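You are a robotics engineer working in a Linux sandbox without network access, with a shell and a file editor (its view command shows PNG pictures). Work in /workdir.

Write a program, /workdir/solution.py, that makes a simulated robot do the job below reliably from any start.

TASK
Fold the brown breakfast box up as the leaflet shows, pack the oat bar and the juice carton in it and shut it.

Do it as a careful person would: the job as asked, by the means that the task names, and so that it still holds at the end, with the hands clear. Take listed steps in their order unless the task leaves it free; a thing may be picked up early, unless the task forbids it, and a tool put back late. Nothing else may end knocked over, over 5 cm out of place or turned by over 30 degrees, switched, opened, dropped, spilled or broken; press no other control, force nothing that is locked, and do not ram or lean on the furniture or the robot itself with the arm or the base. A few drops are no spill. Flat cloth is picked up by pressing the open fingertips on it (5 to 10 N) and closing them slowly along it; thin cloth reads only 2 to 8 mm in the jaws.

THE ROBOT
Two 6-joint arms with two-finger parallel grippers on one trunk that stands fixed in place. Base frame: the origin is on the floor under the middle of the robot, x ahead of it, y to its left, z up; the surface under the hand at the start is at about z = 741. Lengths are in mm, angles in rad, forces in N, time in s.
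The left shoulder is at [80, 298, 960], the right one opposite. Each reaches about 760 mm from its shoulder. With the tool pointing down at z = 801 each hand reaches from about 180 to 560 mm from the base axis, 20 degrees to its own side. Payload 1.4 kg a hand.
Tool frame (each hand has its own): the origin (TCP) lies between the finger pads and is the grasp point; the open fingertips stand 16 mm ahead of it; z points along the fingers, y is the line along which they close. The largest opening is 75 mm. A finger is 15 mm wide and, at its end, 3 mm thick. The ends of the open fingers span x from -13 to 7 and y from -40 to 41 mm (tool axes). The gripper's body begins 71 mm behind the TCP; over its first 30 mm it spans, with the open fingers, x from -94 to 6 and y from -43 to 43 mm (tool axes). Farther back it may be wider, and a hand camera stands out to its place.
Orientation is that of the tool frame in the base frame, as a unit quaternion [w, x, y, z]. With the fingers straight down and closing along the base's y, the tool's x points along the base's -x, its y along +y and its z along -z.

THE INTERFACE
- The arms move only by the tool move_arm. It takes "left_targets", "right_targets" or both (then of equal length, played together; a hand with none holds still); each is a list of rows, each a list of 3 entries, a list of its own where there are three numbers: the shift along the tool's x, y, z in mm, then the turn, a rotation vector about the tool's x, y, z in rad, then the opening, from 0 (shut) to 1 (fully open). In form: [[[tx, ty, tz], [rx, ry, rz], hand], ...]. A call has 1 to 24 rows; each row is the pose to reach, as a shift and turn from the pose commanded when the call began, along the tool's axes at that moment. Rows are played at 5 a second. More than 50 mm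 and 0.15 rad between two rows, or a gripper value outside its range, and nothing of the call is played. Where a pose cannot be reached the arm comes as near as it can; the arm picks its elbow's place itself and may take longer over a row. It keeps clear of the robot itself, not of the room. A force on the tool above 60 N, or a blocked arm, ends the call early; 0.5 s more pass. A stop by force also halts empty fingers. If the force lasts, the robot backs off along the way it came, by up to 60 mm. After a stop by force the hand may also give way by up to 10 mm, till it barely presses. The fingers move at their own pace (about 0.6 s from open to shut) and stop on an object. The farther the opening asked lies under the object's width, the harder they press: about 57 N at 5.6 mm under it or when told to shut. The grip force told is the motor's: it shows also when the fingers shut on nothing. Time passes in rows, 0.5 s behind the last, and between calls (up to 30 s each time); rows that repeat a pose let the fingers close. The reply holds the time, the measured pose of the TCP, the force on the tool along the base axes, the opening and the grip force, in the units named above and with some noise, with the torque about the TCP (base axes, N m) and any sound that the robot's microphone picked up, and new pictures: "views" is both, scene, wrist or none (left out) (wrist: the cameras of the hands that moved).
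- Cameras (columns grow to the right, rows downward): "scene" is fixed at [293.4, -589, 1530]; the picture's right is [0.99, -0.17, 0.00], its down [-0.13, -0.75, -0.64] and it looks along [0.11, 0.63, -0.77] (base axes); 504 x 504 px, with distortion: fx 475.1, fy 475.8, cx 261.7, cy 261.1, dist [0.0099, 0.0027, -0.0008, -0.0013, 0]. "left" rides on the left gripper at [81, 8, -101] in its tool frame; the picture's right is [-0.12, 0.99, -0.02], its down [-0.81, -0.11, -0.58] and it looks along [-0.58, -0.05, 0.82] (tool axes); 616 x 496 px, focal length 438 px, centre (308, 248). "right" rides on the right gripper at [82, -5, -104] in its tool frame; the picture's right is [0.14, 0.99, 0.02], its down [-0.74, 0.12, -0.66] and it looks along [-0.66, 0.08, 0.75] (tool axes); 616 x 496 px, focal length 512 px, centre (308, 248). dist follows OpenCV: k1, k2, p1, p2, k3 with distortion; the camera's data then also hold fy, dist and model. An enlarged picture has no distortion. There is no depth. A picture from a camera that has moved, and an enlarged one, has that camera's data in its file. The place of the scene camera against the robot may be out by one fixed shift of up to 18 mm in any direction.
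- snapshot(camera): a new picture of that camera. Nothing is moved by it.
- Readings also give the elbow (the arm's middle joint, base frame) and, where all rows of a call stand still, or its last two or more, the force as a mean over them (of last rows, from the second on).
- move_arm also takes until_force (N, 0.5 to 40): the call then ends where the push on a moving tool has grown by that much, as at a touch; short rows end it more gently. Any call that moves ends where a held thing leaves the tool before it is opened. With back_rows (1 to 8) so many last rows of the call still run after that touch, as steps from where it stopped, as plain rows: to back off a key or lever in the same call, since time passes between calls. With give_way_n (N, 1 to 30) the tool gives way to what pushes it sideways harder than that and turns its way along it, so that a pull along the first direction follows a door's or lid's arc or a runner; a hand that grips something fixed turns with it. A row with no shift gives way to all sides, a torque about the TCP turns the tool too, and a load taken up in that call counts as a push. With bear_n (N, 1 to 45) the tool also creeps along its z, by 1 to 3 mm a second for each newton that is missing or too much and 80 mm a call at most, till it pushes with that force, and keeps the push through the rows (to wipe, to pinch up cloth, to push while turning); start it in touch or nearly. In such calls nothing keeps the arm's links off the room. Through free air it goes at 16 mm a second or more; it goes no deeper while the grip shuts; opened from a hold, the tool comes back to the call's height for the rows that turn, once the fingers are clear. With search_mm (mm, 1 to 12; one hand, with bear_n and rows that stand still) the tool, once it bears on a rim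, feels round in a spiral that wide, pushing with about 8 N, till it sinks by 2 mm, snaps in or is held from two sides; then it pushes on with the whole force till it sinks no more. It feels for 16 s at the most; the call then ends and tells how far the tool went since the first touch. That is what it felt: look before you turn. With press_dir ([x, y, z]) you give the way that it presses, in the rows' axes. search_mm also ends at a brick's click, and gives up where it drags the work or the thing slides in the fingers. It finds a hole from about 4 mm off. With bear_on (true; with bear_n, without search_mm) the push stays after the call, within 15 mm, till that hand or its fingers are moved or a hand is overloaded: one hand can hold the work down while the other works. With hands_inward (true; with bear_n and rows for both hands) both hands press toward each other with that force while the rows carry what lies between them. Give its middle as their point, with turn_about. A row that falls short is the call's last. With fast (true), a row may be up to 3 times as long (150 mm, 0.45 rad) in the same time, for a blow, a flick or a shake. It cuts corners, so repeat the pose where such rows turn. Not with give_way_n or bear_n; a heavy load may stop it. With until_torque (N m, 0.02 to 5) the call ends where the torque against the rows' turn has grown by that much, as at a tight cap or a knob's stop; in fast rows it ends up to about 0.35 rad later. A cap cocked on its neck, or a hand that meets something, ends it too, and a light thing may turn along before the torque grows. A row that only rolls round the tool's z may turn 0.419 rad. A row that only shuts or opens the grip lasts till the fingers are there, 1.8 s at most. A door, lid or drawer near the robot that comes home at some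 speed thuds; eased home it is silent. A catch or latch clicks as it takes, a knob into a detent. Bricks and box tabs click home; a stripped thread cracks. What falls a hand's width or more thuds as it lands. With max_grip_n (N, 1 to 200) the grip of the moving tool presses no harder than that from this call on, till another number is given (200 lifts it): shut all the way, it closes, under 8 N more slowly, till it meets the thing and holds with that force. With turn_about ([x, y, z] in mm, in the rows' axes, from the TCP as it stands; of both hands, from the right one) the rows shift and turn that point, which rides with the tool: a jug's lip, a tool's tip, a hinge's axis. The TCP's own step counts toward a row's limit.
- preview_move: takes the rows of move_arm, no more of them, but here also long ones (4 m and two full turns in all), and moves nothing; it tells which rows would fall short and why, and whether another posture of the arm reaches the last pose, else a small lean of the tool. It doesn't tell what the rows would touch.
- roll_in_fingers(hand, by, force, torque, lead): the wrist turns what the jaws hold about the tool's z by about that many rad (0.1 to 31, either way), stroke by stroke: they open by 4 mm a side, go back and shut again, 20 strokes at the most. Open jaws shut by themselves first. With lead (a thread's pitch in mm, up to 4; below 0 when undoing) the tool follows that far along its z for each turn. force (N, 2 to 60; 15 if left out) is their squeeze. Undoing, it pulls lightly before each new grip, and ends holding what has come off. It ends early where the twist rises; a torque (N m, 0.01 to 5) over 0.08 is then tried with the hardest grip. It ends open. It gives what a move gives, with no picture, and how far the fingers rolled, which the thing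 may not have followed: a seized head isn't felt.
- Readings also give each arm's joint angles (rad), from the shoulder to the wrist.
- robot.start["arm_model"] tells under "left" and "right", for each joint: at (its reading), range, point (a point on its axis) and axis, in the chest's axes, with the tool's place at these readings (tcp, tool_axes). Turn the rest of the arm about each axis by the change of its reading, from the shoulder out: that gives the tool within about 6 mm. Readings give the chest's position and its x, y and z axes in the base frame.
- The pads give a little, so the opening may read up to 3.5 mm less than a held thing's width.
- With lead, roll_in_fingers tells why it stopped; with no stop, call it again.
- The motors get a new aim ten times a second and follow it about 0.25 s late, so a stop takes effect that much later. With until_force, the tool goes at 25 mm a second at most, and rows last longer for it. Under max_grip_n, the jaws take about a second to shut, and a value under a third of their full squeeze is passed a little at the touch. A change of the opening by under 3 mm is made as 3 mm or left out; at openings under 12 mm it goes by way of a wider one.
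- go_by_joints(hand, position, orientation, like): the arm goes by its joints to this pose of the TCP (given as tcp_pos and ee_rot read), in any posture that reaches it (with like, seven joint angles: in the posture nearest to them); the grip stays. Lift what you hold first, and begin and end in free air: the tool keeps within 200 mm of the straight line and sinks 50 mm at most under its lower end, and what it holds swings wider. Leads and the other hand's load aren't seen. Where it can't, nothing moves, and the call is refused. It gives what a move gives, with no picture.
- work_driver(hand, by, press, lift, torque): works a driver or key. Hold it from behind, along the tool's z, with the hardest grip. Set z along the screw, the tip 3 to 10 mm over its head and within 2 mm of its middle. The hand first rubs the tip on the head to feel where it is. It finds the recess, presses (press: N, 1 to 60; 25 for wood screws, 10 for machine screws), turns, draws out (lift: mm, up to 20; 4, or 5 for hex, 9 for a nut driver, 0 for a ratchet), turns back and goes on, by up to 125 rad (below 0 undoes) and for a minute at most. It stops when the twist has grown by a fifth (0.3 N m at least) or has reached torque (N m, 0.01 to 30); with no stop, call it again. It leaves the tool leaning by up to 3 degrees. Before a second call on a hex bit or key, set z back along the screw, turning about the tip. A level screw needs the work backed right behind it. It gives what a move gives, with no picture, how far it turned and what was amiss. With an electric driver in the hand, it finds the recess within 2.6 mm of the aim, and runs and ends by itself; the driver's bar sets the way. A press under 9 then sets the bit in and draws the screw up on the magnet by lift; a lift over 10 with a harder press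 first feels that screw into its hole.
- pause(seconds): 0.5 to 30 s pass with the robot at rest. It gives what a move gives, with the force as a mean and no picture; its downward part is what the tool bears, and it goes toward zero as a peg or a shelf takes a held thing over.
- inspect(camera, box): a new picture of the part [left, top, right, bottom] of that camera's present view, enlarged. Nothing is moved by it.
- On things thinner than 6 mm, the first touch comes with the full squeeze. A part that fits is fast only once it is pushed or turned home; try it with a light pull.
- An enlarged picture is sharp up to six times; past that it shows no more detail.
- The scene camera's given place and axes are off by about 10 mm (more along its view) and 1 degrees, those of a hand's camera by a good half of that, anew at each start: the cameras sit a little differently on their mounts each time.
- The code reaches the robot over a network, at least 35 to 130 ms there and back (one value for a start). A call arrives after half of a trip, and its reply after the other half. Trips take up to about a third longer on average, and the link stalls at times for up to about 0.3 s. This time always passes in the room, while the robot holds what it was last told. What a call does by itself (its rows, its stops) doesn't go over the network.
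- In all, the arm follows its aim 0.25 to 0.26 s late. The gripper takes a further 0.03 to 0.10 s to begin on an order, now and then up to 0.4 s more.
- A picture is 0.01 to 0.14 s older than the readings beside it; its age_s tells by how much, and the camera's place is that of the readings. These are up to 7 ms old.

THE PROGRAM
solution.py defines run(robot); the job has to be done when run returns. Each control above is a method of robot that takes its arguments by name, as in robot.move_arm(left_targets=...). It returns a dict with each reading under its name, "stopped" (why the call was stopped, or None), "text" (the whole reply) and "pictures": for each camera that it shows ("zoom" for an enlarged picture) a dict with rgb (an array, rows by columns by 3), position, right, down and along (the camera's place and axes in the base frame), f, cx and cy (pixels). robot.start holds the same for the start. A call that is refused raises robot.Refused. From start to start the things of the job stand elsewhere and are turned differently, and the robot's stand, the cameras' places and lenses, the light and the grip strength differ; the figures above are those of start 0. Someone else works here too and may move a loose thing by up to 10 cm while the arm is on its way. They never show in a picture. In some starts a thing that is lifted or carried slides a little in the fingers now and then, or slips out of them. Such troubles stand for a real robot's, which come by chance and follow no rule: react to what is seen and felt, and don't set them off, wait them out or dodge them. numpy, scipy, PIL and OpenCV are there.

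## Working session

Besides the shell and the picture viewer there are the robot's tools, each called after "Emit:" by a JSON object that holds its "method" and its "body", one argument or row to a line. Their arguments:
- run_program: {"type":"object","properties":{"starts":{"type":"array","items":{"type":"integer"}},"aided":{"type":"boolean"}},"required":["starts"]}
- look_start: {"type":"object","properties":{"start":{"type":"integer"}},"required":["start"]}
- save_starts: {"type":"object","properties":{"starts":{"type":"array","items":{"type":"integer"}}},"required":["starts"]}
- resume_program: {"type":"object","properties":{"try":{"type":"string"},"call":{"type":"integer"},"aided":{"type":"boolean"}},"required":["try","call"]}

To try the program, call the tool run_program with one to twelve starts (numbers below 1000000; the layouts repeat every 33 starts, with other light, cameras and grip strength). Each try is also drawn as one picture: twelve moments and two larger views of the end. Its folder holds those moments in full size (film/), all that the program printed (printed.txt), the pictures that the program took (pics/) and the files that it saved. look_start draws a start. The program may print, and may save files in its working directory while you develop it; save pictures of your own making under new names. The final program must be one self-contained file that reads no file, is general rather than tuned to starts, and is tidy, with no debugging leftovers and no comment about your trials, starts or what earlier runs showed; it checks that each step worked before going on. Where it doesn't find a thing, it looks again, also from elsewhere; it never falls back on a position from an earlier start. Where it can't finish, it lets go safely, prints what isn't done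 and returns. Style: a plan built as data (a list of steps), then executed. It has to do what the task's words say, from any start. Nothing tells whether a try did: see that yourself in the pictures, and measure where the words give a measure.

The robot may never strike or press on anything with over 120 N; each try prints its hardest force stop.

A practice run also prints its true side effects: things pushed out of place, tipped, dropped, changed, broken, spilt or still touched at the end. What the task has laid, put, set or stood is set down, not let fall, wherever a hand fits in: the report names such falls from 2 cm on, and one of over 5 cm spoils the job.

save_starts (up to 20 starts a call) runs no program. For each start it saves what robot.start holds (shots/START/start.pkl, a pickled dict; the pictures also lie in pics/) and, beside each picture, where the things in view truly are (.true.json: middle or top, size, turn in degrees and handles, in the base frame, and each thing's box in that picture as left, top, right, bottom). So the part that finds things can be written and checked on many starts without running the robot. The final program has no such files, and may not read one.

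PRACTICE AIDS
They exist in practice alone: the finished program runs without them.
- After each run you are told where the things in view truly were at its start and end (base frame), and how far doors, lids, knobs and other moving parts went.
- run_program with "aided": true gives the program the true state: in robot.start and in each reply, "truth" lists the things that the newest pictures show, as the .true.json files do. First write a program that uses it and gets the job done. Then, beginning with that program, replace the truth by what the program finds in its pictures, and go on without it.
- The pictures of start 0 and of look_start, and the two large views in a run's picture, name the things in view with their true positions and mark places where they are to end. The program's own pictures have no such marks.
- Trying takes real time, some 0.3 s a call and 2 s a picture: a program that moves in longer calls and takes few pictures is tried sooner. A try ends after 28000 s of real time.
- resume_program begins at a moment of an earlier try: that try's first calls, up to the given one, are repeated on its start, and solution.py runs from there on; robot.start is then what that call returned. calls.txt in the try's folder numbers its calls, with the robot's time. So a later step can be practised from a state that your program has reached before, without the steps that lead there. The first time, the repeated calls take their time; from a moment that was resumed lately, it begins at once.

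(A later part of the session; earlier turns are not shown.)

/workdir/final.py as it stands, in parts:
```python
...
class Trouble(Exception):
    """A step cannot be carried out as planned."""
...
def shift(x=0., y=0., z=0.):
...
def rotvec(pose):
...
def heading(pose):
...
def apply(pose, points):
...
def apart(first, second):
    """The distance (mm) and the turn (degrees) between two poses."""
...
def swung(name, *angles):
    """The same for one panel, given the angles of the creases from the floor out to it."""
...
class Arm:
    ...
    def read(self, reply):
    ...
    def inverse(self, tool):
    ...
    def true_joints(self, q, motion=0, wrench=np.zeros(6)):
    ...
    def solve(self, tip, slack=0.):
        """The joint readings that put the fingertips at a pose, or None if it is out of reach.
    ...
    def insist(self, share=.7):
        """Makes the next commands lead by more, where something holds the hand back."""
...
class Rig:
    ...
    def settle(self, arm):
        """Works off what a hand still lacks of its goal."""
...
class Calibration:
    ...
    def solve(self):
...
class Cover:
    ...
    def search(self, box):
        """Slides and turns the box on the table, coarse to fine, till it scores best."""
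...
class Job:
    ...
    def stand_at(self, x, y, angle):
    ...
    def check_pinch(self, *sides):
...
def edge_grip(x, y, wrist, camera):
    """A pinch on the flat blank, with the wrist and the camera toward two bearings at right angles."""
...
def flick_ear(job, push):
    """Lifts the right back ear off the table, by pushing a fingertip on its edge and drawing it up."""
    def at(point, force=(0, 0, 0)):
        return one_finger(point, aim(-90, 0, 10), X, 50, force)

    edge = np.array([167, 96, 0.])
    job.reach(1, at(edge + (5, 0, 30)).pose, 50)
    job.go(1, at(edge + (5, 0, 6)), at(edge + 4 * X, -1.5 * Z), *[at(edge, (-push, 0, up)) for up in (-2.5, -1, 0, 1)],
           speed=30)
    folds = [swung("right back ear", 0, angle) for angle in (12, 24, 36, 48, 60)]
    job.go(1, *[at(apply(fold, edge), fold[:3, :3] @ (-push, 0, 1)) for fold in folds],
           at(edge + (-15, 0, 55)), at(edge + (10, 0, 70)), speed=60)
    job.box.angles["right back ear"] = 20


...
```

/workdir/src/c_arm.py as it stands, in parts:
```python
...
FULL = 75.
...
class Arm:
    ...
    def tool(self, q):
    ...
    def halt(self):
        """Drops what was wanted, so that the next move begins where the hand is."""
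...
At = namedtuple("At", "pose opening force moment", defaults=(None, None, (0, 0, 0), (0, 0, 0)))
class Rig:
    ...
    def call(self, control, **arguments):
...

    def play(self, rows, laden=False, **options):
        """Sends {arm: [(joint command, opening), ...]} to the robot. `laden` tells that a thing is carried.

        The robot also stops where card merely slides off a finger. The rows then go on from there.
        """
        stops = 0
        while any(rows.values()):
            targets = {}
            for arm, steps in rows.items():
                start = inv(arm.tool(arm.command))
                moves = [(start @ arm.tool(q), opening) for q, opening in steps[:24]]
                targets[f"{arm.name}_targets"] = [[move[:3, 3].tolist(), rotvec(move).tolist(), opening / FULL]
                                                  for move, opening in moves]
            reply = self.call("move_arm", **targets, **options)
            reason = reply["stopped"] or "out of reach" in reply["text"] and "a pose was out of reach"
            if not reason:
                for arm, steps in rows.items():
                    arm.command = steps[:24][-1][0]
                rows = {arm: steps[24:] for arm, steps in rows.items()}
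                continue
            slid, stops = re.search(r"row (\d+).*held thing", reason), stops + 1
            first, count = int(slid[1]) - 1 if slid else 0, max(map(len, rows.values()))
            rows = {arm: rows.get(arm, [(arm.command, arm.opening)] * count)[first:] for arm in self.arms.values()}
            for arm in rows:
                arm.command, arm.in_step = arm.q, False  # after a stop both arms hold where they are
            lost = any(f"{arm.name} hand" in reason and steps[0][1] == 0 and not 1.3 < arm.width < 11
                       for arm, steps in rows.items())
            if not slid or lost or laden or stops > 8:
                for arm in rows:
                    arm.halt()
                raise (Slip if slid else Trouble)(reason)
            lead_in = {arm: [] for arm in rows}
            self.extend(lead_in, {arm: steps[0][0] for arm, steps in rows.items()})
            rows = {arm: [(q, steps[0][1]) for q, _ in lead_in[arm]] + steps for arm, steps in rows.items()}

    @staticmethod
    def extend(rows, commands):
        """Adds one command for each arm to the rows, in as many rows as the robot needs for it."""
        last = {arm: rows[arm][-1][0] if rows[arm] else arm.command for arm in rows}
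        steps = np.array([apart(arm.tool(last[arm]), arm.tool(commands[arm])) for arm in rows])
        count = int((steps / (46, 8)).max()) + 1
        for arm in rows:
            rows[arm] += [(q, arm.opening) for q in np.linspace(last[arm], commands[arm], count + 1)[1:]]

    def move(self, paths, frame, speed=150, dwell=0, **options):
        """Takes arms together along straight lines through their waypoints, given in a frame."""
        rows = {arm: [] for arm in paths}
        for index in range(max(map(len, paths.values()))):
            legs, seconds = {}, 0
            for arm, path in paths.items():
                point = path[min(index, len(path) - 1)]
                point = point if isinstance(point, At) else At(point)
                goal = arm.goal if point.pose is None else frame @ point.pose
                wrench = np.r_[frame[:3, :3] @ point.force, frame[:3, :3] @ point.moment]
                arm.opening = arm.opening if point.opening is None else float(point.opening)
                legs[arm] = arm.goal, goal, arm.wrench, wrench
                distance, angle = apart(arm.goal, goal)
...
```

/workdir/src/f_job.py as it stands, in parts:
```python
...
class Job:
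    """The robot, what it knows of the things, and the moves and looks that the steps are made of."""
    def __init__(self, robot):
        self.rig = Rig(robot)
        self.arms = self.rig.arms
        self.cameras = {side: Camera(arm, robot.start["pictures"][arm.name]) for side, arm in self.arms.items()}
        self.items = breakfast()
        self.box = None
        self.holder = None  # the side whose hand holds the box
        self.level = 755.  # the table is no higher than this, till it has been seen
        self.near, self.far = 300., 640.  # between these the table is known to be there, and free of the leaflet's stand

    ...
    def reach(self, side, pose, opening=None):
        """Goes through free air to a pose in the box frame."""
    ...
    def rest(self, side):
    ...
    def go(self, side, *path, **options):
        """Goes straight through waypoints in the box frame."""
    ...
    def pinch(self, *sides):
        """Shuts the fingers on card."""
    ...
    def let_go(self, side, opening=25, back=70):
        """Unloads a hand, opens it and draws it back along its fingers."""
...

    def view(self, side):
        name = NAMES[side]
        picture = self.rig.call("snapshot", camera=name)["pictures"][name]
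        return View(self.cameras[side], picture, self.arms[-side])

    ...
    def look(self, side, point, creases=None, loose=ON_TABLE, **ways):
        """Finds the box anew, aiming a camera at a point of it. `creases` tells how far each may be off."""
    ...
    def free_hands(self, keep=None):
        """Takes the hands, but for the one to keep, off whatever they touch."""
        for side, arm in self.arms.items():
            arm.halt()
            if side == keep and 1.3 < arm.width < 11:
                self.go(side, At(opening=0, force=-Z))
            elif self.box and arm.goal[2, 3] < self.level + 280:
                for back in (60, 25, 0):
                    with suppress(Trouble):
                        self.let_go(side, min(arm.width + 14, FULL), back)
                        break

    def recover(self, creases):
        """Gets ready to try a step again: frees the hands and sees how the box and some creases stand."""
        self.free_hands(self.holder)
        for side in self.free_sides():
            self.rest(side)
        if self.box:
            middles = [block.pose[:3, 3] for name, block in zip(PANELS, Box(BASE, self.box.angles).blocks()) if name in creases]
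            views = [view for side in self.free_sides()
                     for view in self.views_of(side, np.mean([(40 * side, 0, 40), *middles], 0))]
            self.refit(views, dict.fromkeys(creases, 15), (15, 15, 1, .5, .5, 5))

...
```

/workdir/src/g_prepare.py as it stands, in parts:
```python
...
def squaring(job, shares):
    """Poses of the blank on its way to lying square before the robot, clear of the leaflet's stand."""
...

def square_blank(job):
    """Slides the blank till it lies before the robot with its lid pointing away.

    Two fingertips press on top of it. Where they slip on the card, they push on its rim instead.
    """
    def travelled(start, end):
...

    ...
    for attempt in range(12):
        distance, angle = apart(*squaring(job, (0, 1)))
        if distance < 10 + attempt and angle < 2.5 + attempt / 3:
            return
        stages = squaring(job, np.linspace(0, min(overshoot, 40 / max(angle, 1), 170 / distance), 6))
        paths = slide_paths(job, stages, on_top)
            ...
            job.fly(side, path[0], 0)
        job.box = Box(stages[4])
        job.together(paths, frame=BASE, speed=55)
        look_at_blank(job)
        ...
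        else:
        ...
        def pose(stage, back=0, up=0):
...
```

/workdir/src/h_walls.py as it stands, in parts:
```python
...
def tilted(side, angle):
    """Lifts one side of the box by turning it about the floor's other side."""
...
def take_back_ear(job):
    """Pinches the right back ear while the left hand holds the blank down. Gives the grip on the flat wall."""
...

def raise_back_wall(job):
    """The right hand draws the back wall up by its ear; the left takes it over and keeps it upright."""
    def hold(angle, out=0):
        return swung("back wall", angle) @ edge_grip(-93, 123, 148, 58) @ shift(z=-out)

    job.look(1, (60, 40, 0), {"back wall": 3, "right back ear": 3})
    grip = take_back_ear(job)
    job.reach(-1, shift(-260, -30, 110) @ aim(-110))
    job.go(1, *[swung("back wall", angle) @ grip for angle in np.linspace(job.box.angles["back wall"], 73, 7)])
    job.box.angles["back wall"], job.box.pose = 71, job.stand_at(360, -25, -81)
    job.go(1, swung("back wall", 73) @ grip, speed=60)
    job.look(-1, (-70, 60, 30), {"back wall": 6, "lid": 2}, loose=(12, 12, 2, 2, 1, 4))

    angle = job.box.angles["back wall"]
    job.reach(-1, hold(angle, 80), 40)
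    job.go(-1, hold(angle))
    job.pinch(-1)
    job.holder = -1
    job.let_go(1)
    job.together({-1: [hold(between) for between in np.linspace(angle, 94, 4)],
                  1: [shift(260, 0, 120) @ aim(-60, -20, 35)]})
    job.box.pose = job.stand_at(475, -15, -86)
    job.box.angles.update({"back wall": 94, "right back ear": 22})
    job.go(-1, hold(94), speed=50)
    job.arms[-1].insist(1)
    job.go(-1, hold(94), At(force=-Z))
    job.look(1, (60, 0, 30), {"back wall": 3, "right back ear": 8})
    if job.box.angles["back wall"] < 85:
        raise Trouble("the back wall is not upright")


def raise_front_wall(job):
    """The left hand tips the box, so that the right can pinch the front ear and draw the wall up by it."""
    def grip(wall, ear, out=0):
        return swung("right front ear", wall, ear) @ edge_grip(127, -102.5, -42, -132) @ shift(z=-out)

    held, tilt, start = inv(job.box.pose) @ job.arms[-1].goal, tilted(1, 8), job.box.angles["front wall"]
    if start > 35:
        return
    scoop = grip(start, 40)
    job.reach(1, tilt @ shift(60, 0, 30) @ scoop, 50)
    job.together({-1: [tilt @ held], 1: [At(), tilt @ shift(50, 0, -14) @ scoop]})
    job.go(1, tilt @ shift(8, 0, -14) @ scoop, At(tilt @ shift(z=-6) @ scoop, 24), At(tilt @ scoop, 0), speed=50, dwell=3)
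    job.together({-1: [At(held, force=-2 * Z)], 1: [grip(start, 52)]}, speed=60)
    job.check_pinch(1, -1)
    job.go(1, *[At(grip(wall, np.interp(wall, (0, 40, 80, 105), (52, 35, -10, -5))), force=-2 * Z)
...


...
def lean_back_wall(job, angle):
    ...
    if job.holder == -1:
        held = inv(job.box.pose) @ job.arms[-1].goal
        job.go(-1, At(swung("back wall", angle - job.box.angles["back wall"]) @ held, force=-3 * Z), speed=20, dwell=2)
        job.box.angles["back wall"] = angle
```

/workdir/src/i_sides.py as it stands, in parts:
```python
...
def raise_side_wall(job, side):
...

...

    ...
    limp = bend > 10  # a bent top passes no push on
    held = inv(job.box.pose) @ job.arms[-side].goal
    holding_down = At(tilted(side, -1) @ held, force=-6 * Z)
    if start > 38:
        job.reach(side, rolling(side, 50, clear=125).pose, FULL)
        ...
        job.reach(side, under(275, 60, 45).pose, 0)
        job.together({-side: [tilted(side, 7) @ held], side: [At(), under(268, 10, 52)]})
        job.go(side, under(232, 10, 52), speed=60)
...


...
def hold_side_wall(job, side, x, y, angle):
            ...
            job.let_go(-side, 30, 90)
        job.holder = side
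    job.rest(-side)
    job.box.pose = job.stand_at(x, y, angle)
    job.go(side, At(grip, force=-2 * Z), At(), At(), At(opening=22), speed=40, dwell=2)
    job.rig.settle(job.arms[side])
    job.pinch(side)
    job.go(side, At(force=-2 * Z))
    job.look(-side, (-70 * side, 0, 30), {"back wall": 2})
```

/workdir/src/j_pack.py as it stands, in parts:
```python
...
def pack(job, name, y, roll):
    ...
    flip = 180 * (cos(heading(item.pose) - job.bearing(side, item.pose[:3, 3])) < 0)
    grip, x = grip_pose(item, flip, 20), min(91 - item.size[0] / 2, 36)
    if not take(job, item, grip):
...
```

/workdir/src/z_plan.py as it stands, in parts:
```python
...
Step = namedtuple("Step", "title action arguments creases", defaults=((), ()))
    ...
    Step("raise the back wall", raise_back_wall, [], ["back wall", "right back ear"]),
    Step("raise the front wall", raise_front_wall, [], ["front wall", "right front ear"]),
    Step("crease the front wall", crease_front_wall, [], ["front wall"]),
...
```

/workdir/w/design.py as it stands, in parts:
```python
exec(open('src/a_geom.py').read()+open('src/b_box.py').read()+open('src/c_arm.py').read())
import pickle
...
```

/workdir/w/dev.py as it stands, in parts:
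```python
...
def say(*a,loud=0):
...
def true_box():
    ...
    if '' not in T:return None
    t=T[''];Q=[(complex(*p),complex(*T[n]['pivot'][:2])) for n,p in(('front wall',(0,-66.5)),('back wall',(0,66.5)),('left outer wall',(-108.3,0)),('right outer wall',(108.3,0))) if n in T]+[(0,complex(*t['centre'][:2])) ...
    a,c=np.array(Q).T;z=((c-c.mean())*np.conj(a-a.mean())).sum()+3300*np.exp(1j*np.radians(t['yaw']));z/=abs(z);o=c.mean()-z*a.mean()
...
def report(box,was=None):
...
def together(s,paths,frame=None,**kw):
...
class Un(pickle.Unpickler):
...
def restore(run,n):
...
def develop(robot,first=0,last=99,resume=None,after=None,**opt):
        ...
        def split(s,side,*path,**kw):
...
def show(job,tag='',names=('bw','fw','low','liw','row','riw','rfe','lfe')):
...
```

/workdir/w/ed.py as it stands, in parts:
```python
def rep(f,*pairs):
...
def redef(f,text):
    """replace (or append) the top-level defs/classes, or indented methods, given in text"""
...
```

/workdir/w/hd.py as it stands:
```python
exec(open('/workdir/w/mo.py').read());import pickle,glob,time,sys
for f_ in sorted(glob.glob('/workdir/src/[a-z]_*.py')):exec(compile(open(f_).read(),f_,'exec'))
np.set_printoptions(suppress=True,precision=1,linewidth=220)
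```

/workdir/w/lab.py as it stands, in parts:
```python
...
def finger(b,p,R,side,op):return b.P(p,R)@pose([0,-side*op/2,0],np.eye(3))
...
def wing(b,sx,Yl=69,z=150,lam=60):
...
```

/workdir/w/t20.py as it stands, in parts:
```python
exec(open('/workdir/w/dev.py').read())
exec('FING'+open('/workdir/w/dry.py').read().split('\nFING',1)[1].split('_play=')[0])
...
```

```bash
cd /workdir && cat > w/t19.py <<'E'
exec(open('/workdir/w/dev.py').read())
job=restore('134_start66',159)
def hold(angle,out=0):return swung("back wall", angle) @ edge_grip(-93, 123, 148, 58) @ shift(z=-out)
orientation=aim(-90, 0, 45) @ ry(16)
grip = shift(*apply(swung("right back ear", 0, 45), (121, 103, THICK / 2))) @ orientation
def exact(a,tip):
    q=a.inverse(inv(a.base)@tip@inv(TIP));return None if q is None else 2*q-a.true_joints(q)
def marg(a,tip):
    q=exact(a,tip)
    if q is None:return 'far'
    m=np.minimum(q-LOWEST-.07,HIGHEST-.07-q);return f'J{m.argmin()+1}{m.min():+.2f}'
for x,y in((360,-25),(360,-45),(380,-25),(345,-25),(360,-5),(380,-45),(400,-25)):
  for h in(-90,-86,-81,-78,-75):
    B=job.stand_at(x,y,h)
    print(x,y,h,'L',*[marg(job.arms[-1],B@hold(a,o)) for a,o in((64,80),(64,0),(68,0),(73,0),(94,0))],'R',marg(job.arms[1],B@swung('back wall',73)@grip),marg(job.arms[1],B@swung('back wall',73)@grip@shift(z=-70)))
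E
python w/t19.py; grep -h -A1 ' r \[116  66  40\]' runs/134_*/log.txt | grep '#' | cut -c1-120;  for s in 38 44 45 46 47 50 52 66 67 72 73; do RUN=134_start$s w/lg '== .*: 18 ' '== .*: 19 ' | grep ' in ' | tail -6 | head -2 | tr '\n' ' '; echo; done
```

```text
360 -25 -90 L J4+0.26 J6+0.16 J6+0.15 J6+0.14 J6+0.13 R J3+0.46 J3+0.30
360 -25 -86 L J6+0.37 J6+0.04 J6+0.03 J6+0.03 J6+0.01 R J3+0.54 J3+0.39
360 -25 -81 L J6+0.27 J6-0.11 J6-0.12 J6-0.13 J6-0.12 R J3+0.63 J3+0.52
360 -25 -78 L J6+0.20 J6-0.21 J6-0.22 J6-0.22 J6-0.21 R J5+0.68 J5+0.57
360 -25 -75 L J6+0.12 J6-0.31 J6-0.32 J6-0.32 J6-0.28 R J5+0.65 J5+0.54
360 -45 -90 L J4+0.34 J6+0.06 J6+0.05 J6+0.05 J6+0.03 R J3+0.46 J3+0.32
360 -45 -86 L J6+0.29 J6-0.06 J6-0.07 J6-0.08 J6-0.08 R J3+0.53 J3+0.41
360 -45 -81 L J6+0.16 J6-0.22 J6-0.23 J6-0.23 J6-0.21 R J3+0.63 J3+0.54
360 -45 -78 L J6+0.08 J6-0.33 J6-0.33 J6-0.33 J6-0.29 R J5+0.64 J5+0.53
360 -45 -75 L J6-0.00 J6-0.43 J6-0.43 J6-0.42 J6-0.37 R J5+0.61 J5+0.50
380 -25 -90 L J4+0.18 J6+0.17 J6+0.16 J6+0.16 J6+0.14 R J3+0.55 J3+0.38
380 -25 -86 L J4+0.35 J6+0.06 J6+0.05 J6+0.04 J6+0.03 R J3+0.62 J3+0.48
380 -25 -81 L J6+0.26 J6-0.10 J6-0.11 J6-0.12 J6-0.11 R J5+0.72 J3+0.60
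380 -25 -78 L J6+0.19 J6-0.20 J6-0.21 J6-0.21 J6-0.19 R J5+0.68 J5+0.57
380 -25 -75 L J6+0.11 J6-0.30 J6-0.30 J6-0.30 J6-0.27 R J5+0.64 J5+0.54
345 -25 -90 L J4+0.31 J6+0.15 J6+0.14 J6+0.13 J6+0.12 R J3+0.40 J3+0.24
345 -25 -86 L J6+0.38 J6+0.03 J6+0.02 J6+0.01 J6+0.00 R J3+0.47 J3+0.33
345 -25 -81 L J6+0.27 J6-0.12 J6-0.13 J6-0.14 J6-0.14 R J3+0.57 J3+0.45
345 -25 -78 L J6+0.20 J6-0.22 J6-0.23 J6-0.23 J6-0.22 R J3+0.63 J3+0.53
345 -25 -75 L J6+0.13 J6-0.32 J6-0.33 J6-0.33 J6-0.30 R J5+0.65 J5+0.54
360 -5 -90 L J4+0.18 J6+0.25 J6+0.25 J6+0.24 J6+0.23 R J3+0.47 J3+0.29
360 -5 -86 L J4+0.34 J6+0.15 J6+0.14 J6+0.13 J6+0.11 R J3+0.55 J3+0.38
360 -5 -81 L J6+0.36 J6+0.00 J6-0.01 J6-0.02 J6-0.03 R J3+0.64 J3+0.50
360 -5 -78 L J6+0.30 J6-0.09 J6-0.10 J6-0.11 J6-0.11 R J3+0.70 J3+0.58
360 -5 -75 L J6+0.23 J6-0.19 J6-0.20 J6-0.20 J6-0.19 R J5+0.69 J5+0.58
380 -45 -90 L J4+0.25 J6+0.08 J6+0.07 J6+0.06 J6+0.05 R J3+0.54 J3+0.40
380 -45 -86 L J6+0.29 J6-0.04 J6-0.05 J6-0.06 J6-0.06 R J3+0.62 J3+0.50
380 -45 -81 L J6+0.16 J6-0.21 J6-0.21 J6-0.22 J6-0.19 R J5+0.68 J5+0.57
380 -45 -78 L J6+0.08 J6-0.31 J6-0.31 J6-0.31 J6-0.27 R J5+0.64 J5+0.53
380 -45 -75 L J6-0.01 J6-0.41 J6-0.41 J6-0.41 J6-0.35 R J5+0.60 J5+0.51
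400 -25 -90 L J4+0.08 J6+0.18 J6+0.18 J6+0.17 J6+0.15 R J3+0.64 J3+0.47
400 -25 -86 L J4+0.28 J6+0.07 J6+0.06 J6+0.05 J6+0.04 R J3+0.71 J3+0.56
400 -25 -81 L J6+0.25 J6-0.09 J6-0.10 J6-0.10 J6-0.10 R J5+0.71 J5+0.61
400 -25 -78 L J6+0.18 J6-0.19 J6-0.19 J6-0.20 J6-0.18 R J5+0.67 J5+0.57
400 -25 -75 L J6+0.10 J6-0.29 J6-0.29 J6-0.29 J6-0.26 R J5+0.64 J5+0.54
   # 172 0.92/340 moved [-19.9  15.7   2.9] -7.3 ERR [-0.4 -1.2  0.9] 0.1 t2 bw=69(70) rbe=45(37)
   # 187 0.87/277 moved [-17.6  15.7   2.2] -7.0 ERR [-0.7  0.2  0.2] 0.3 t2 bw=70(70) rbe=45(37)
   # 176 0.92/394 moved [-19.7  23.6   3.3] -8.7 ERR [-0.5  0.  -0.7] 0.3 t2 bw=70(70) rbe=45(36)
   # 207 0.89/421 moved [-15.1  18.3   3.5] -7.2 ERR [-0.4 -0.5  0.5] 0.1 t3 bw=70(70) rbe=45(38)
   # 168 0.98/304 moved [-22.9  19.8   3.8] -9.7 ERR [-0.6 -0.7 -0.2] -0.0 t3 bw=69(68) rbe=45(35)
   # 309 0.87/326 moved [-17.3  11.6   3.3] -6.6 ERR [ 0.  -0.5 -0.7] 0.3 t2 bw=69(69) rbe=45(38)
   # 173 0.94/414 moved [-17.   14.1   3. ] -6.9 ERR [-0.5 -1.3 -0. ] 0.3 t2 bw=70(70) rbe=45(38)
   # 194 0.91/360 moved [-17.3  18.2   3.3] -8.0 ERR [-0.3 -0.  -0.7] -0.0 t2 bw=70(69) rbe=45(37)
   # 184 0.86/319 moved [-3.8 -5.   1.2] 3.1 ERR [ 0.1  0.  -0.8] 0.1 t1 bw=67(66) rbe=45(48)
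   # 217 0.86/296 moved [-9.7  3.4  2. ] -1.1 ERR [-0.3 -0.  -0. ] 0.1 t2 bw=69(68) rbe=45(44)
   # 206 0.88/299 moved [-19.1  21.9   3.7] -8.0 ERR [-0.3  1.  -0.3] 0.0 t2 bw=71(70) rbe=45(37)
   # 189 0.98/234 moved [-17.1  20.2   3.2] -9.0 ERR [-0.8 -0.1 -0.8] 0.2 t3 bw=69(69) rbe=45(36)
   # 225 0.92/373 moved [-16.2  13.8   2.5] -5.9 ERR [-0.5 -0.4 -0.5] 0.1 t2 bw=70(69) rbe=45(39)
 in 395 j 160 [0. -40.] [40. 6.]  in 395 o 309 [-76. 28.] [26. 62.] 
 in 428 j 121 [38. -26.] [74. 6.]  in 428 o 257 [-28. 28.] [22. 62.] 
 in 405 j 105 [-62. -30.] [-42. -8.]  in 405 o 380 [-26. 26.] [64. 62.] 
 in 435 j 231 [-10. -42.] [34. 8.]  in 435 o 222 [-26. 30.] [16. 62.] 
 in 392 j 145 [0. -40.] [40. 6.]  in 392 o 229 [-68. 26.] [20. 62.] 
 in 422 j 191 [32. -42.] [76. 6.]  in 422 o 256 [-92. 26.] [24. 62.] 
 in 459 j 149 [-2. -40.] [38. 6.]  in 459 o 362 [-60. 28.] [26. 62.] 
 in 451 j 102 [-58. -30.] [-40. -8.]  in 451 o 328 [-24. 24.] [62. 58.] 
 in 437 j 128 [4. -28.] [42. 6.]  in 437 o 274 [-38. 30.] [24. 62.] 
 in 447 j 170 [-2. -42.] [40. 6.]  in 447 o 223 [-62. 24.] [26. 52.] 
 in 457 j 105 [44. -28.] [64. -8.]  in 457 o 352 [-56. 28.] [30. 62.] 
```

```bash
cd /workdir && cp -r src bak/s10 && cat w/ed.py && cat > /tmp/e.py <<'E'
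exec(open('/workdir/w/ed.py').read())
rep('f_job.py',
'''        self.holder = None  # the side whose hand holds the box
''','''        self.holder = None  # the side whose hand holds the box
        self.anchor = None  # the pose in which that hand has the box standing on the table
''',
'''    def view(self, side):
''','''    def held(self):
        """The holding hand's pose in the box frame."""
        return inv(self.box.pose) @ self.anchor

    def keeping(self, push):
        """The waypoint in which the holding hand presses the box down, as if on the middle of its floor."""
        return At(self.held(), None, -push * Z, -.09 * push * self.holder * Y)

    def reseat(self):
        """Loosens the holding hand for a moment, so that a box that has slid in it stands flat again."""
        side, arm = self.holder, self.arms[self.holder]
        self.go(side, At(self.held(), force=-2 * Z), At(), At(), At(opening=arm.width + 13), speed=40, dwell=2)
        self.rig.settle(arm)
        self.pinch(side)
        self.go(side, At(force=-2 * Z))

    def view(self, side):
''',
'''            if side == keep and 1.3 < arm.width < 11:
                self.go(side, At(opening=0, force=-Z))
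''','''            if side == keep and 1.3 < arm.width < 11:
                self.go(side, At(opening=0, force=-Z))
''',
'''            self.rest(side)
        if self.box:
            middles''','''            self.rest(side)
        if self.holder:
            self.reseat()
        if self.box:
            middles''')
redef('h_walls.py','''def raise_back_wall(job):
    """The right hand draws the back wall up by its ear and brings it to where the left can take it over."""
    if job.holder:
        return
    angles, lead = job.box.angles, job.stand_at(360, -25, -82)
    job.look(1, (60, 40, 0), {"back wall": 3, "right back ear": 3})
    if angles["back wall"] < 10 and not lies_square(job, 3):
        square_blank(job)
    grip = take_back_ear(job)
    job.reach(-1, shift(-260, -30, 110) @ aim(-110))
    job.go(1, *[swung("back wall", angle) @ grip for angle in np.linspace(angles["back wall"], 73, 7)])
    for _ in range(3):
        angles["back wall"], job.box.pose = 71, lead
        job.go(1, swung("back wall", 73) @ grip, speed=60)
        job.look(-1, (-70, 60, 30), {"back wall": 6, "lid": 2}, loose=(12, 12, 2, 2, 1, 4))
        approach, hold = (back_wall_grip(angles["back wall"]) @ shift(z=-out) for out in (80, 0))
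        if all(job.arms[-1].solve(job.box.pose @ pose, SLACK / 2) is not None for pose in (approach, hold)):
            break
        lead = job.stand_at(375, -10, -88) @ inv(job.stand_at(*job.box.pose[:2, 3], heading(job.box.pose))) @ lead
    job.reach(-1, approach, 40)
    job.go(-1, hold)
    job.pinch(-1)
    job.holder, job.anchor = -1, job.arms[-1].goal
    job.let_go(1)


def hold_back_wall(job):
    """Stands the back wall upright and sets the box where the right hand reaches all round it."""
    upright = back_wall_grip(94)
    job.together({-1: [back_wall_grip(angle) for angle in np.linspace(job.box.angles["back wall"], 94, 4)],
                  1: [shift(260, 0, 120) @ aim(-60, -20, 35)]})
    job.box.pose = job.stand_at(475, -15, -86)
    job.anchor = job.box.pose @ upright
    job.box.angles.update({"back wall": 94, "right back ear": 22})
    job.go(-1, upright, speed=50)
    job.arms[-1].insist(1)
    job.go(-1, upright, At(force=-Z))
    job.look(1, (60, 0, 30), {"back wall": 3, "right back ear": 8})
    if job.box.angles["back wall"] < 85:
        raise Trouble("the back wall is not upright")
''')
rep('h_walls.py','''def raise_back_wall(job):''','''def back_wall_grip(angle):
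    """The left hand's pinch on the back wall, between its ear and the lid's wing."""
    return swung("back wall", angle) @ edge_grip(-93, 123, 148, 58)


def raise_back_wall(job):''',
'held, tilt, start = inv(job.box.pose) @ job.arms[-1].goal,','held, tilt, start = job.held(),',
'''        held = inv(job.box.pose) @ job.arms[-1].goal
        job.go(-1, At(swung("back wall", angle - job.box.angles["back wall"]) @ held, force=-3 * Z), speed=20, dwell=2)
''','''        job.anchor = job.box.pose @ swung("back wall", angle - job.box.angles["back wall"]) @ job.held()
        job.go(-1, job.keeping(3), speed=20, dwell=2)
''')
rep('i_sides.py','''    held = inv(job.box.pose) @ job.arms[-side].goal
    holding_down = At(tilted(side, -1) @ held, force=-6 * Z)
''','''    holding_down = At(tilted(side, -1) @ job.held(), force=-6 * Z)
''','[tilted(side, 7) @ held]','[tilted(side, 7) @ job.held()]',
'''        job.holder = side
''','''        job.holder, job.anchor = side, job.arms[side].goal
''',
'''    job.go(side, At(grip, force=-2 * Z), At(), At(), At(opening=22), speed=40, dwell=2)
    job.rig.settle(job.arms[side])
    job.pinch(side)
    job.go(side, At(force=-2 * Z))
''','''    job.anchor = job.box.pose @ grip
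    job.reseat()
''')
rep('g_prepare.py','''def square_blank(job):''','''def lies_square(job, leeway):
    distance, angle = apart(*squaring(job, (0, 1)))
    return distance < 10 * leeway and angle < 2.5 * leeway


def square_blank(job):''',
'''        distance, angle = apart(*squaring(job, (0, 1)))
        if distance < 10 + attempt and angle < 2.5 + attempt / 3:
            return
''','''        if lies_square(job, 1 + attempt / 5):
            return
        distance, angle = apart(*squaring(job, (0, 1)))
''','''        job.box = Box(stages[4])
''','''        job.box.pose = stages[4]
''')
rep('j_pack.py','min(91 - item.size[0] / 2, 36)','min(86 - item.size[0] / 2, 36)')
rep('z_plan.py','''    Step("raise the front wall"''','''    Step("hold the back wall upright", hold_back_wall, [], ["back wall"]),
    Step("raise the front wall"''')
E
python /tmp/e.py; cat > solution.py <<'E'
exec(open('/workdir/w/dev.py').read())
def b(job):
    job.anchor=job.arms[-1].goal
    r=Job.reseat
    def f(s):show(s,'before');r(s);show(s,'after');say(report(s.box))
    Job.reseat=f
def run(robot):develop(robot,first=8,last=9,resume=('134_start48',322),before=b,after=lambda j:j.reseat())
E
```

```text
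def rep(f,*pairs):
    f='/workdir/src/'+f if '/' not in f else f;s=open(f).read()
    for a,b in zip(pairs[::2],pairs[1::2]):
        assert s.count(a)==1,(s.count(a),a);s=s.replace(a,b)
    open(f,'w').write(s)
def redef(f,text):
    """replace (or append) the top-level defs/classes, or indented methods, given in text"""
    import re
    f='/workdir/src/'+f if '/' not in f else f;s=open(f).read();text=text.strip('\n');ind=re.match(' *',text).group()
    for part in re.split(r'\n\n+(?=%s(?:def|class) )'%ind,text):
        head=re.match(r' *(def|class) \w+',part).group();m=list(re.finditer(r'^%s\b.*\n(?:\n*%s .*\n)*'%(head,ind),s,re.M));assert len(m)<2,head
        if m:s=s[:m[0].start()]+part.rstrip('\n')+'\n'+s[m[0].end():]
        else:s+=('\n' if ind else '\n\n')+part.rstrip('\n')+'\n'
    open(f,'w').write(s)
```

Emit:
{"method": "resume_program", "body": {
  "try": "134_start48",
  "call": 322,
  "aided": true
}}

```text
start 48: the program ran to its end; ended at 965 s after 76 calls; force stops 0; side effects: togo back is still touched; togo left dust is still touched; togo left back ear is still touched; picture: runs/138_start48/film.png
truly, at the start (base frame, mm): brown breakfast box middle [437.0, 48.0, 746.0], turned -135.0 degrees; oat bar middle [627.0, 366.0, 754.0], turned 53.0 degrees; brown breakfast box inside top [440.0, 45.0, 747.0], turned -135.0 degrees; juice carton middle [343.0, -207.0, 761.0], turned 122.0 degrees; brown breakfast box right wall top middle [308.0, -79.0, 746.0], turned to 0.0 degrees (shut 90.0, open 0.0); brown breakfast box right outer wall middle [335.0, -53.0, 746.0], turned to 0.0 degrees (shut 90.0, open 0.0); brown breakfast box right inner wall middle [282.0, -105.0, 746.0], turned to 0.0 degrees (shut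 90.0, open 0.0); brown breakfast box right back ear middle [411.0, -118.0, 746.0], turned to 0.0 degrees (shut 90.0, open 0.0); brown breakfast box right front ear middle [271.0, 24.0, 746.0], turned to -0.0 degrees (shut 90.0, open 0.0); brown breakfast box right lid wing middle [491.0, -182.0, 746.0], turned to 0.0 degrees (shut 90.0, open 0.0); brown breakfast box back wall middle [508.0, -25.0, 746.0], turned to -0.0 degrees (shut 90.0, open 0.0); brown breakfast box front wall middle [367.0, 119.0, 746.0], turned to 0.0 degrees (shut 90.0, open 0.0); brown breakfast box lid middle [578.0, -95.0, 746.0], turned to 0.0 degrees (shut 90.0, open 0.0); brown breakfast box left outer wall middle [539.0, 148.0, 746.0], turned to 0.0 degrees (shut 90.0, open 0.0); brown breakfast box left back ear middle [603.0, 71.0, 746.0], turned to 0.0 degrees (shut 90.0, open 0.0); brown breakfast box tuck flap middle [645.0, -164.0, 746.0], turned to -0.0 degrees (shut 90.0, open 0.0)
truly, at the end (base frame, mm): brown breakfast box middle [478.0, 3.0, 746.0], turned -85.0 degrees; brown breakfast box inside top [482.0, 3.0, 748.0], turned -85.0 degrees; juice carton middle [587.0, -326.0, 761.0], turned 87.0 degrees; brown breakfast box left back ear middle [530.0, 144.0, 779.0], turned to -0.3 degrees (shut 90.0, open 0.0); brown breakfast box left lid wing middle [523.0, 131.0, 881.0], turned to 1.0 degrees (shut 90.0, open 0.0); brown breakfast box left outer wall middle [465.0, 145.0, 746.0], turned to 0.1 degrees (shut 90.0, open 0.0); brown breakfast box back wall middle [542.0, 9.0, 781.0], turned to 93.4 degrees (shut 90.0, open 0.0); brown breakfast box left wall top middle [461.0, 183.0, 746.0], turned to 1.0 degrees (shut 90.0, open 0.0); brown breakfast box lid middle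 [535.0, 8.0, 880.0], turned to 1.2 degrees (shut 90.0, open 0.0); brown breakfast box right lid wing middle [547.0, -114.0, 881.0], turned to 0.0 degrees (shut 90.0, open 0.0); brown breakfast box left inner wall middle [457.0, 220.0, 747.0], turned to 0.7 degrees (shut 90.0, open 0.0); brown breakfast box right front ear middle [407.0, -139.0, 774.0], turned to 9.0 degrees (shut 90.0, open 0.0); brown breakfast box left front ear middle [378.0, 129.0, 772.0], turned to 1.1 degrees (shut 90.0, open 0.0); brown breakfast box front wall middle [390.0, -6.0, 772.0], turned to 49.4 degrees (shut 90.0, open 0.0); brown breakfast box right back ear middle [544.0, -124.0, 779.0], turned to 20.9 degrees (shut 90.0, open 0.0); brown breakfast box right outer wall middle [492.0, -139.0, 746.0], turned to 0.1 degrees (shut 90.0, open 0.0)
truly, parts that move: brown breakfast box right wall top turns from 90 (shut) to 0 (open) degrees: 0 at the start, 0 to 1.7 on the way, 0.8 at the end; brown breakfast box right outer wall turns from 90 (shut) to 0 (open) degrees: 0 at the start, 0 to 0.7 on the way, 0.1 at the end; brown breakfast box right inner wall turns from 90 (shut) to 0 (open) degrees: 0 at the start, 0 to 0.5 on the way, 0.4 at the end; brown breakfast box right back ear turns from 90 (shut) to 0 (open) degrees: 0 at the start, 0 to 22.1 on the way, 20.9 at the end; brown breakfast box right front ear turns from 90 (shut) to 0 (open) degrees: -0 at the start, -3.9 to 49.4 on the way, 9 at the end; brown breakfast box right lid wing turns from 90 (shut) to 0 (open) degrees: 0 at the start, 0 to 0 on the way, 0 at the end; brown breakfast box back wall turns from 90 (shut) to 0 (open) degrees: -0 at the start, -0 to 94.1 on the way, 93.4 at the end; brown breakfast box front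 wall turns from 90 (shut) to 0 (open) degrees: 0 at the start, 0 to 50.3 on the way, 49.4 at the end
Could not raise the front wall (attempt 1): the right hand does not hold the card.
Could not raise the front wall (attempt 2): the right hand does not hold the card.
done 288s
```

```bash
cd /workdir && w/lg
```

```text
138_start48
== 322: 8 raise the front wall
324 l [-102 71 59] e[-2.6 1.9 2.2] f[0.1 -0.1 0.1] w2.6 | r [169 -102 41] e[-1.1 -8. -5.9] f[-0.1 1. 0.9] w49.9
325 r [117 -102 48] e[-0.2 -3.8 -1.7] f[0.8 -0.2 1.4] w0.0
326 l [-94 71 57] e[-5.5 6.4 12.2] f[2.1 -0.3 -5.2] w2.6 | r [119 -102 19] e[-0.1 -3.7 -0.8] f[-0.7 1.2 -0.8] w0.0
RETRY 326 the right hand does not hold the card ['raise_front_wall:108', 'check_pinch:67']
327 r [118 -106 18] e[0.8 1.5 0.8] f[0.1 -0.4 0.3] w14.1
 !! 328 ["right hand out of reach, approached as far as the arm can: row 4 (row 4: the arm would meet the robot's body; short by 10.0 mm and 0.0 rad)"]
 !! 329 ["right hand out of reach, approached as far as the arm can: row 1 (row 1: the arm would meet the robot's body; short by 9.0 mm and 0.035 rad)"]
 !! 330 ["right hand out of reach, approached as far as the arm can: row 1 (row 1: the arm would meet the robot's body; short by 6.0 mm and 0.017 rad)"]
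331 l [-101 78 63] e[4.5 1.1 7.1] f[-1.6 0.4 0.9] w2.6
before tilt 2 bw=93.8/z44 fw=0.8/z8 lfe=1.1/z14 liw=0.4/z16 low=-1.3/z14 row=0.6/z4
338 l [-94 71 57] e[2.8 6.4 -0.7] f[-1.9 0.3 4.7] w15.7
341 l [-94 71 57] e[1.9 -3.7 -1.8] f[-0.1 1.3 0.1] w2.9
342 l [-94 71 57] e[1.8 -3.8 -1.9] f[-0.2 1.2 -1.8] w2.9
after tilt 0 bw=91.8/z36 fw=0.8/z2 lfe=0.9/z2 liw=0.7/z2 low=0.2/z2 row=0.1/z2
ERR [1.8 -6. 0.6] -0.6
 # 349 0.90/454 moved [-1.5 4.5 -0.9] 0.7 ERR [0.3 -1.5 -0.3] 0.0
352 l [-100 68 60] e[5.4 -2.2 -2.1] f[-0.4 4.5 4.3] w3.0 | r [169 -102 41] e[-1.6 -5.4 -2.6] f[0.6 0.2 0.9] w49.9
353 r [117 -102 48] e[0.7 -2.7 -2.3] f[-0.2 0.3 0.5] w0.0
354 l [-92 68 58] e[3.1 1. -0.7] f[-1.7 0.9 2.1] w3.0 | r [119 -102 19] e[-0. -1.3 0.5] f[-0.5 0.7 -0.4] w0.0
RETRY 354 the right hand does not hold the card ['raise_front_wall:108', 'check_pinch:67']
355 r [119 -104 20] e[1. 1.4 0.6] f[-0.7 0.3 -0.7] w14.1
356 r [340 -173 804] e[2.1 -0.4 0. ] f[-0.5 -0. -0.3] w14.1
357 l [-89 69 57] e[3.9 0.6 2. ] f[-2. -0.2 1.3] w3.0
before tilt 1 bw=93.3/z38 fw=1.1/z2 lfe=1.2/z2 liw=0.7/z4 low=0.3/z4 row=0.1/z2
363 l [-92 68 58] e[3. 2.4 -2.3] f[-2.4 0.1 5. ] w16.2
366 l [-92 68 58] e[10. -2.8 5.4] f[-3.4 0.7 1.8] w2.4
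367 l [-92 68 58] e[10.1 -2.6 4. ] f[-3.7 0.6 0.2] w2.4
after tilt 1 bw=93.5/z38 fw=1.3/z4 lfe=1.0/z6 liw=0.7/z8 low=0.1/z6 row=0.7/z2
ERR [-6.1 -0.2 -2.3] 1.8 t1
 # 374 0.95/435 moved [6.5 -1.7 0.4] -1.9 ERR [0.6 -1.7 -1.9] -0.1 t1
377 l [-109 67 57] e[8.1 -1.6 4. ] f[-1.5 4.1 3.9] w2.4 | r [169 -102 41] e[-1. -9.7 -5.3] f[0.1 1.1 1.3] w49.8
378 r [117 -102 48] e[1.6 -1.5 -2.5] f[-0.1 -0.2 0.6] w2.1
379 l [-101 67 56] e[0.6 1.4 1.6] f[0.2 1.8 0.2] w2.6 | r [119 -102 20] e[0.2 -2.1 10.9] f[-8.8 9. -11.1] w2.1
380 r [127 -59 37] e[5.6 4.7 6.7] f[-3.8 0.9 -4. ] w2.1
381 r [127 -83 34] e[3.9 1.9 8.1] f[-4.6 2.1 -2.7] w2.1
382 r [127 -83 34] e[3.3 2. 7.7] f[-4. 1.9 -2.3] w25.1
383 r [376 -206 823] e[3.3 -1.3 -0.8] f[-1. 0.3 -0.3] w25.1
 # 387 0.86/511 moved [-9.5 3.4 0.2] -0.1 ERR [0.6 -1.3 -0.6] -0.1 fw=51(50) rfe=9(9)
== 387: end
before tilt 0 bw=94.1/z38 fw=50.3/z28 lfe=1.3/z30 liw=0.7/z6 low=0.5/z4 rfe=9.0/z30 row=0.5/z2
391 l [-92 63 56] e[5.6 0.1 -1.3] f[-2.7 1.6 5.6] w15.7
394 l [-92 63 56] e[-0.5 0.6 -0.4] f[0.4 0.6 0.3] w2.2
395 l [-92 63 56] e[-0.7 1.1 -0.8] f[0.5 0.8 -1.8] w2.2
after tilt 0 bw=93.4/z36 fw=49.4/z28 lfe=1.1/z28 liw=0.7/z2 low=0.1/z2 rfe=9.0/z30 row=0.1/z2
ERR [3.4 -5.2 0.4] -1.6
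== 398: end2
done 288s
```

```bash
cd /workdir && cat > /tmp/e.py <<'E'
exec(open('/workdir/w/ed.py').read())
redef('c_arm.py','''    def play(self, rows, laden=False, **options):
        """Sends {arm: [(joint command, opening), ...]} to the robot. `laden` tells that a thing is carried.

        The robot also stops where card merely slides off a finger. The rows then go on from there.
        """
        stops = 0
        while any(rows.values()):
            targets = {}
            for arm, steps in rows.items():
                start = inv(arm.tool(arm.command))
                moves = [(start @ arm.tool(q), opening) for q, opening in steps[:24]]
                targets[f"{arm.name}_targets"] = [[move[:3, 3].tolist(), rotvec(move).tolist(), opening / FULL]
                                                  for move, opening in moves]
            reply = self.call("move_arm", **targets, **options)
            reason = reply["stopped"]
            if not reason:
                for arm, steps in rows.items():
                    arm.command = steps[:24][-1][0]
                short = [arm for arm in rows if f"{arm.name} hand out of reach" in reply["text"]]
                if short:
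                    self.lose_step(short)
                    self.give_up(rows, Trouble("a pose was out of reach"))
                rows = {arm: steps[24:] for arm, steps in rows.items()}
                continue
            slid, stops = re.search(r"row (\\d+).*held thing", reason), stops + 1
            first, count = int(slid[1]) - 1 if slid else 0, max(map(len, rows.values()))
            rows = {arm: rows.get(arm, [(arm.command, arm.opening)] * count)[first:] for arm in self.arms.values()}
            self.lose_step(rows)
            lost = any(f"{arm.name} hand" in reason and steps[0][1] == 0 and not 1.3 < arm.width < 11
                       for arm, steps in rows.items())
            if not slid or lost or laden or stops > 8:
                self.give_up(rows, (Slip if slid else Trouble)(reason.split(";")[0]))
            lead_in = {arm: [] for arm in rows}
            self.extend(lead_in, {arm: steps[0][0] for arm, steps in rows.items()})
            rows = {arm: [(q, steps[0][1]) for q, _ in lead_in[arm]] + steps for arm, steps in rows.items()}
''')
rep('c_arm.py','''    @staticmethod
    def extend(''','''    @staticmethod
    def lose_step(arms):
        """Notes that arms no longer follow their last command, but hold where they are."""
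        for arm in arms:
            arm.command, arm.in_step = arm.q, False

    @staticmethod
    def give_up(arms, trouble):
        for arm in arms:
            arm.halt()
        raise trouble

    @staticmethod
    def extend(''')
rep('h_walls.py','''speed=50, dwell=3)
    job.together({-1: [At(held, force=-2 * Z)]''','''speed=50, dwell=3)
    job.check_pinch(1)
    job.together({-1: [At(held, force=-2 * Z)]''')
E
python /tmp/e.py; grep -h "out of reach" runs/*/log.txt | cut -c1-75 | sed -E 's/[0-9]+/N/g' | sort | uniq -c | sort -rn | head; grep -n "Slip" src/*.py
```

```text
     20    !! N ["right hand out of reach, approached as far as the arm can: row 
      7    !! N ['right hand out of reach, approached as far as the arm can: row 
      1 TROUBLE N a pose was out of reach ['square_blank:N', 'together:N', 'mo
      1 TROUBLE N a move was stopped: out of reach ['tuck_flap:N', 'reach:N', 
      1 TROUBLE N a move was stopped: out of reach ['square_blank:N', 'together
      1 RETRY N a pose was out of reach ['tuck_flap:N', 'press:N', 'together:
      1 RETRY N a pose was out of reach ['square_blank:N', 'fly:N', 'travel:N
      1    !! N ['left hand out of reach, approached as far as the arm can: row N
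      1    !! N ["left hand out of reach, approached as far as the arm can: row N
src/a_geom.py:25:class Slip(Trouble):
src/c_arm.py:282:                self.give_up(rows, (Slip if slid else Trouble)(reason.split(";")[0]))
src/j_pack.py:25:            raise Slip(f"the {item.name} has slipped")
```

Emit:
{"method": "resume_program", "body": {
  "try": "134_start48",
  "call": 322,
  "aided": true
}}

```text
start 48: the program ran to its end; ended at 916 s after 50 calls; force stops 0; side effects: togo back is still touched; togo left back ear is still touched; picture: runs/139_start48/film.png
truly, at the start (base frame, mm): brown breakfast box middle [437.0, 48.0, 746.0], turned -135.0 degrees; oat bar middle [627.0, 366.0, 754.0], turned 53.0 degrees; brown breakfast box inside top [440.0, 45.0, 747.0], turned -135.0 degrees; juice carton middle [343.0, -207.0, 761.0], turned 122.0 degrees; brown breakfast box right wall top middle [308.0, -79.0, 746.0], turned to 0.0 degrees (shut 90.0, open 0.0); brown breakfast box right outer wall middle [335.0, -53.0, 746.0], turned to 0.0 degrees (shut 90.0, open 0.0); brown breakfast box right inner wall middle [282.0, -105.0, 746.0], turned to 0.0 degrees (shut 90.0, open 0.0); brown breakfast box right back ear middle [411.0, -118.0, 746.0], turned to 0.0 degrees (shut 90.0, open 0.0); brown breakfast box right front ear middle [271.0, 24.0, 746.0], turned to -0.0 degrees (shut 90.0, open 0.0); brown breakfast box right lid wing middle [491.0, -182.0, 746.0], turned to 0.0 degrees (shut 90.0, open 0.0); brown breakfast box back wall middle [508.0, -25.0, 746.0], turned to -0.0 degrees (shut 90.0, open 0.0); brown breakfast box front wall middle [367.0, 119.0, 746.0], turned to 0.0 degrees (shut 90.0, open 0.0);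 brown breakfast box lid middle [578.0, -95.0, 746.0], turned to 0.0 degrees (shut 90.0, open 0.0); brown breakfast box left outer wall middle [539.0, 148.0, 746.0], turned to 0.0 degrees (shut 90.0, open 0.0); brown breakfast box left back ear middle [603.0, 71.0, 746.0], turned to 0.0 degrees (shut 90.0, open 0.0); brown breakfast box tuck flap middle [645.0, -164.0, 746.0], turned to -0.0 degrees (shut 90.0, open 0.0)
truly, at the end (base frame, mm): brown breakfast box middle [473.0, -4.0, 747.0], turned -86.0 degrees; brown breakfast box inside top [477.0, -4.0, 748.0], turned -86.0 degrees; juice carton middle [587.0, -326.0, 761.0], turned 87.0 degrees; brown breakfast box left back ear middle [526.0, 136.0, 781.0], turned to -0.1 degrees (shut 90.0, open 0.0); brown breakfast box left lid wing middle [518.0, 123.0, 882.0], turned to -0.1 degrees (shut 90.0, open 0.0); brown breakfast box left outer wall middle [462.0, 139.0, 747.0], turned to 0.1 degrees (shut 90.0, open 0.0); brown breakfast box back wall middle [537.0, 1.0, 782.0], turned to 93.4 degrees (shut 90.0, open 0.0); brown breakfast box right lid wing middle [538.0, -122.0, 882.0], turned to 0.0 degrees (shut 90.0, open 0.0); brown breakfast box left wall top middle [459.0, 176.0, 747.0], turned to 1.1 degrees (shut 90.0, open 0.0); brown breakfast box lid middle [528.0, 0.0, 881.0], turned to 1.4 degrees (shut 90.0, open 0.0); brown breakfast box left inner wall middle [456.0, 213.0, 748.0], turned to 1.1 degrees (shut 90.0, open 0.0); brown breakfast box right front ear middle [398.0, -145.0, 773.0], turned to 5.4 degrees (shut 90.0, open 0.0); brown breakfast box left front ear middle [375.0, 124.0, 772.0], turned to 1.2 degrees (shut 90.0, open 0.0); brown breakfast box right back ear middle [536.0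, -132.0, 780.0], turned to 21.6 degrees (shut 90.0, open 0.0); brown breakfast box tuck flap middle [519.0, 0.0, 976.0], turned to 0.0 degrees (shut 90.0, open 0.0); brown breakfast box right outer wall middle [484.0, -147.0, 747.0], turned to 0.3 degrees (shut 90.0, open 0.0)
truly, parts that move: brown breakfast box right wall top turns from 90 (shut) to 0 (open) degrees: 0 at the start, 0 to 1 on the way, 0.9 at the end; brown breakfast box right outer wall turns from 90 (shut) to 0 (open) degrees: 0 at the start, 0 to 0.7 on the way, 0.3 at the end; brown breakfast box right inner wall turns from 90 (shut) to 0 (open) degrees: 0 at the start, 0 to 0.2 on the way, 0.2 at the end; brown breakfast box right back ear turns from 90 (shut) to 0 (open) degrees: 0 at the start, 0 to 22.1 on the way, 21.6 at the end; brown breakfast box right front ear turns from 90 (shut) to 0 (open) degrees: -0 at the start, -3.8 to 51.6 on the way, 5.4 at the end; brown breakfast box right lid wing turns from 90 (shut) to 0 (open) degrees: 0 at the start, 0 to 0 on the way, 0 at the end; brown breakfast box back wall turns from 90 (shut) to 0 (open) degrees: -0 at the start, -0 to 93.5 on the way, 93.4 at the end; brown breakfast box front wall turns from 90 (shut) to 0 (open) degrees: 0 at the start, 0 to 102.4 on the way, 50.6 at the end
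Could not raise the front wall (attempt 1): the right hand does not hold the card.
done 200s
```

```bash
cd /workdir && w/lg
```

```text
139_start48
== 322: 8 raise the front wall
324 l [-102 71 59] e[-2.6 1.9 2.2] f[0.1 -0.1 0.1] w2.6 | r [169 -102 41] e[-1.1 -8. -5.9] f[-0.1 1. 0.9] w49.9
325 r [117 -102 48] e[-0.2 -3.8 -1.7] f[0.8 -0.2 1.4] w0.0
RETRY 325 the right hand does not hold the card ['raise_front_wall:107', 'check_pinch:67']
326 r [117 -106 46] e[0.4 -1.3 -0.9] f[-0.3 0.4 -0.1] w14.1
 !! 327 ["right hand out of reach, approached as far as the arm can: row 4 (row 4: the arm would meet the robot's body; short by 10.0 mm and 0.0 rad)"]
 !! 328 ["right hand out of reach, approached as far as the arm can: row 1 (row 1: the arm would meet the robot's body; short by 11.0 mm and 0.035 rad)"]
 !! 329 ["right hand out of reach, approached as far as the arm can: row 1 (row 1: the arm would meet the robot's body; short by 7.0 mm and 0.017 rad)"]
330 l [-105 74 61] e[0.3 -0.2 0.3] f[0.1 0.4 -1.1] w2.4
before tilt 0 bw=92.3/z38 fw=0.8/z4 lfe=1.1/z4 liw=0.9/z2 low=-1.2/z2 row=0.3/z4
337 l [-94 71 57] e[-0.4 2.8 4.9] f[0.6 0.6 0.1] w15.7
340 l [-94 71 57] e[3. -3. 3.6] f[-0.4 0.5 -1.1] w2.6
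341 l [-94 71 57] e[3.1 -3.2 3.5] f[-0.7 0.2 -3.2] w2.6
after tilt 0 bw=93.4/z36 fw=1.0/z2 lfe=0.8/z2 liw=0.5/z2 low=0.0/z2 row=0.3/z2
ERR [-1.8 -4.7 0.6] 0.4
 # 348 0.92/441 moved [2. 3.1 -1.3] -0.5 ERR [0.3 -1.5 -0.7] -0.0 rfe=4(1)
351 l [-105 68 59] e[2.7 -2. 9.4] f[0.1 1.5 -0.9] w2.6 | r [169 -102 41] e[-1.1 -6.9 -4.7] f[0.5 0.4 1.6] w49.9
352 r [117 -102 48] e[-0.4 -3. -1.5] f[0.4 -0. 0.5] w2.1
353 l [-97 68 58] e[0.9 -1.6 5.7] f[1. 0.8 -4.3] w2.6 | r [119 -102 20] e[-0.5 -3.5 1.7] f[-3.3 3.7 -4. ] w2.1
354 r [127 -59 37] e[0.5 1.9 4.7] f[-1. -0. -2.9] w2.1
355 r [127 -83 34] e[0.4 -0.1 6. ] f[-2. 1.6 -1.7] w2.1
356 r [127 -83 34] e[0.5 1.4 6.4] f[-1.7 1. -1.5] w25.1
357 r [379 -204 824] e[2.4 0.2 -0.4] f[-1.7 -1.1 0.3] w25.1
 # 361 0.89/470 moved [-2.5 0.8 0.1] -0.0 ERR [0.9 -0.7 -0.6] 0.2 fw=50
== 361: end
before tilt 0 bw=91.7/z36 lfe=1.3/z28 liw=1.2/z4 low=0.6/z2 rfe=5.0/z28 row=0.7/z2
365 l [-94 67 58] e[-0.4 0.9 1. ] f[0.2 0.3 0.3] w15.7
368 l [-94 67 58] e[1.6 -1.9 3.5] f[0. 0.7 -0.7] w2.4
369 l [-94 67 58] e[1.6 -2.3 3.7] f[0. 0.8 -2.8] w2.4
after tilt 1 bw=93.4/z38 lfe=1.2/z28 liw=1.1/z4 low=0.1/z2 rfe=5.4/z28 row=0.3/z2
ERR [0.9 -1.9 -1.6] 0.5 t1
== 372: end2
done 200s
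```

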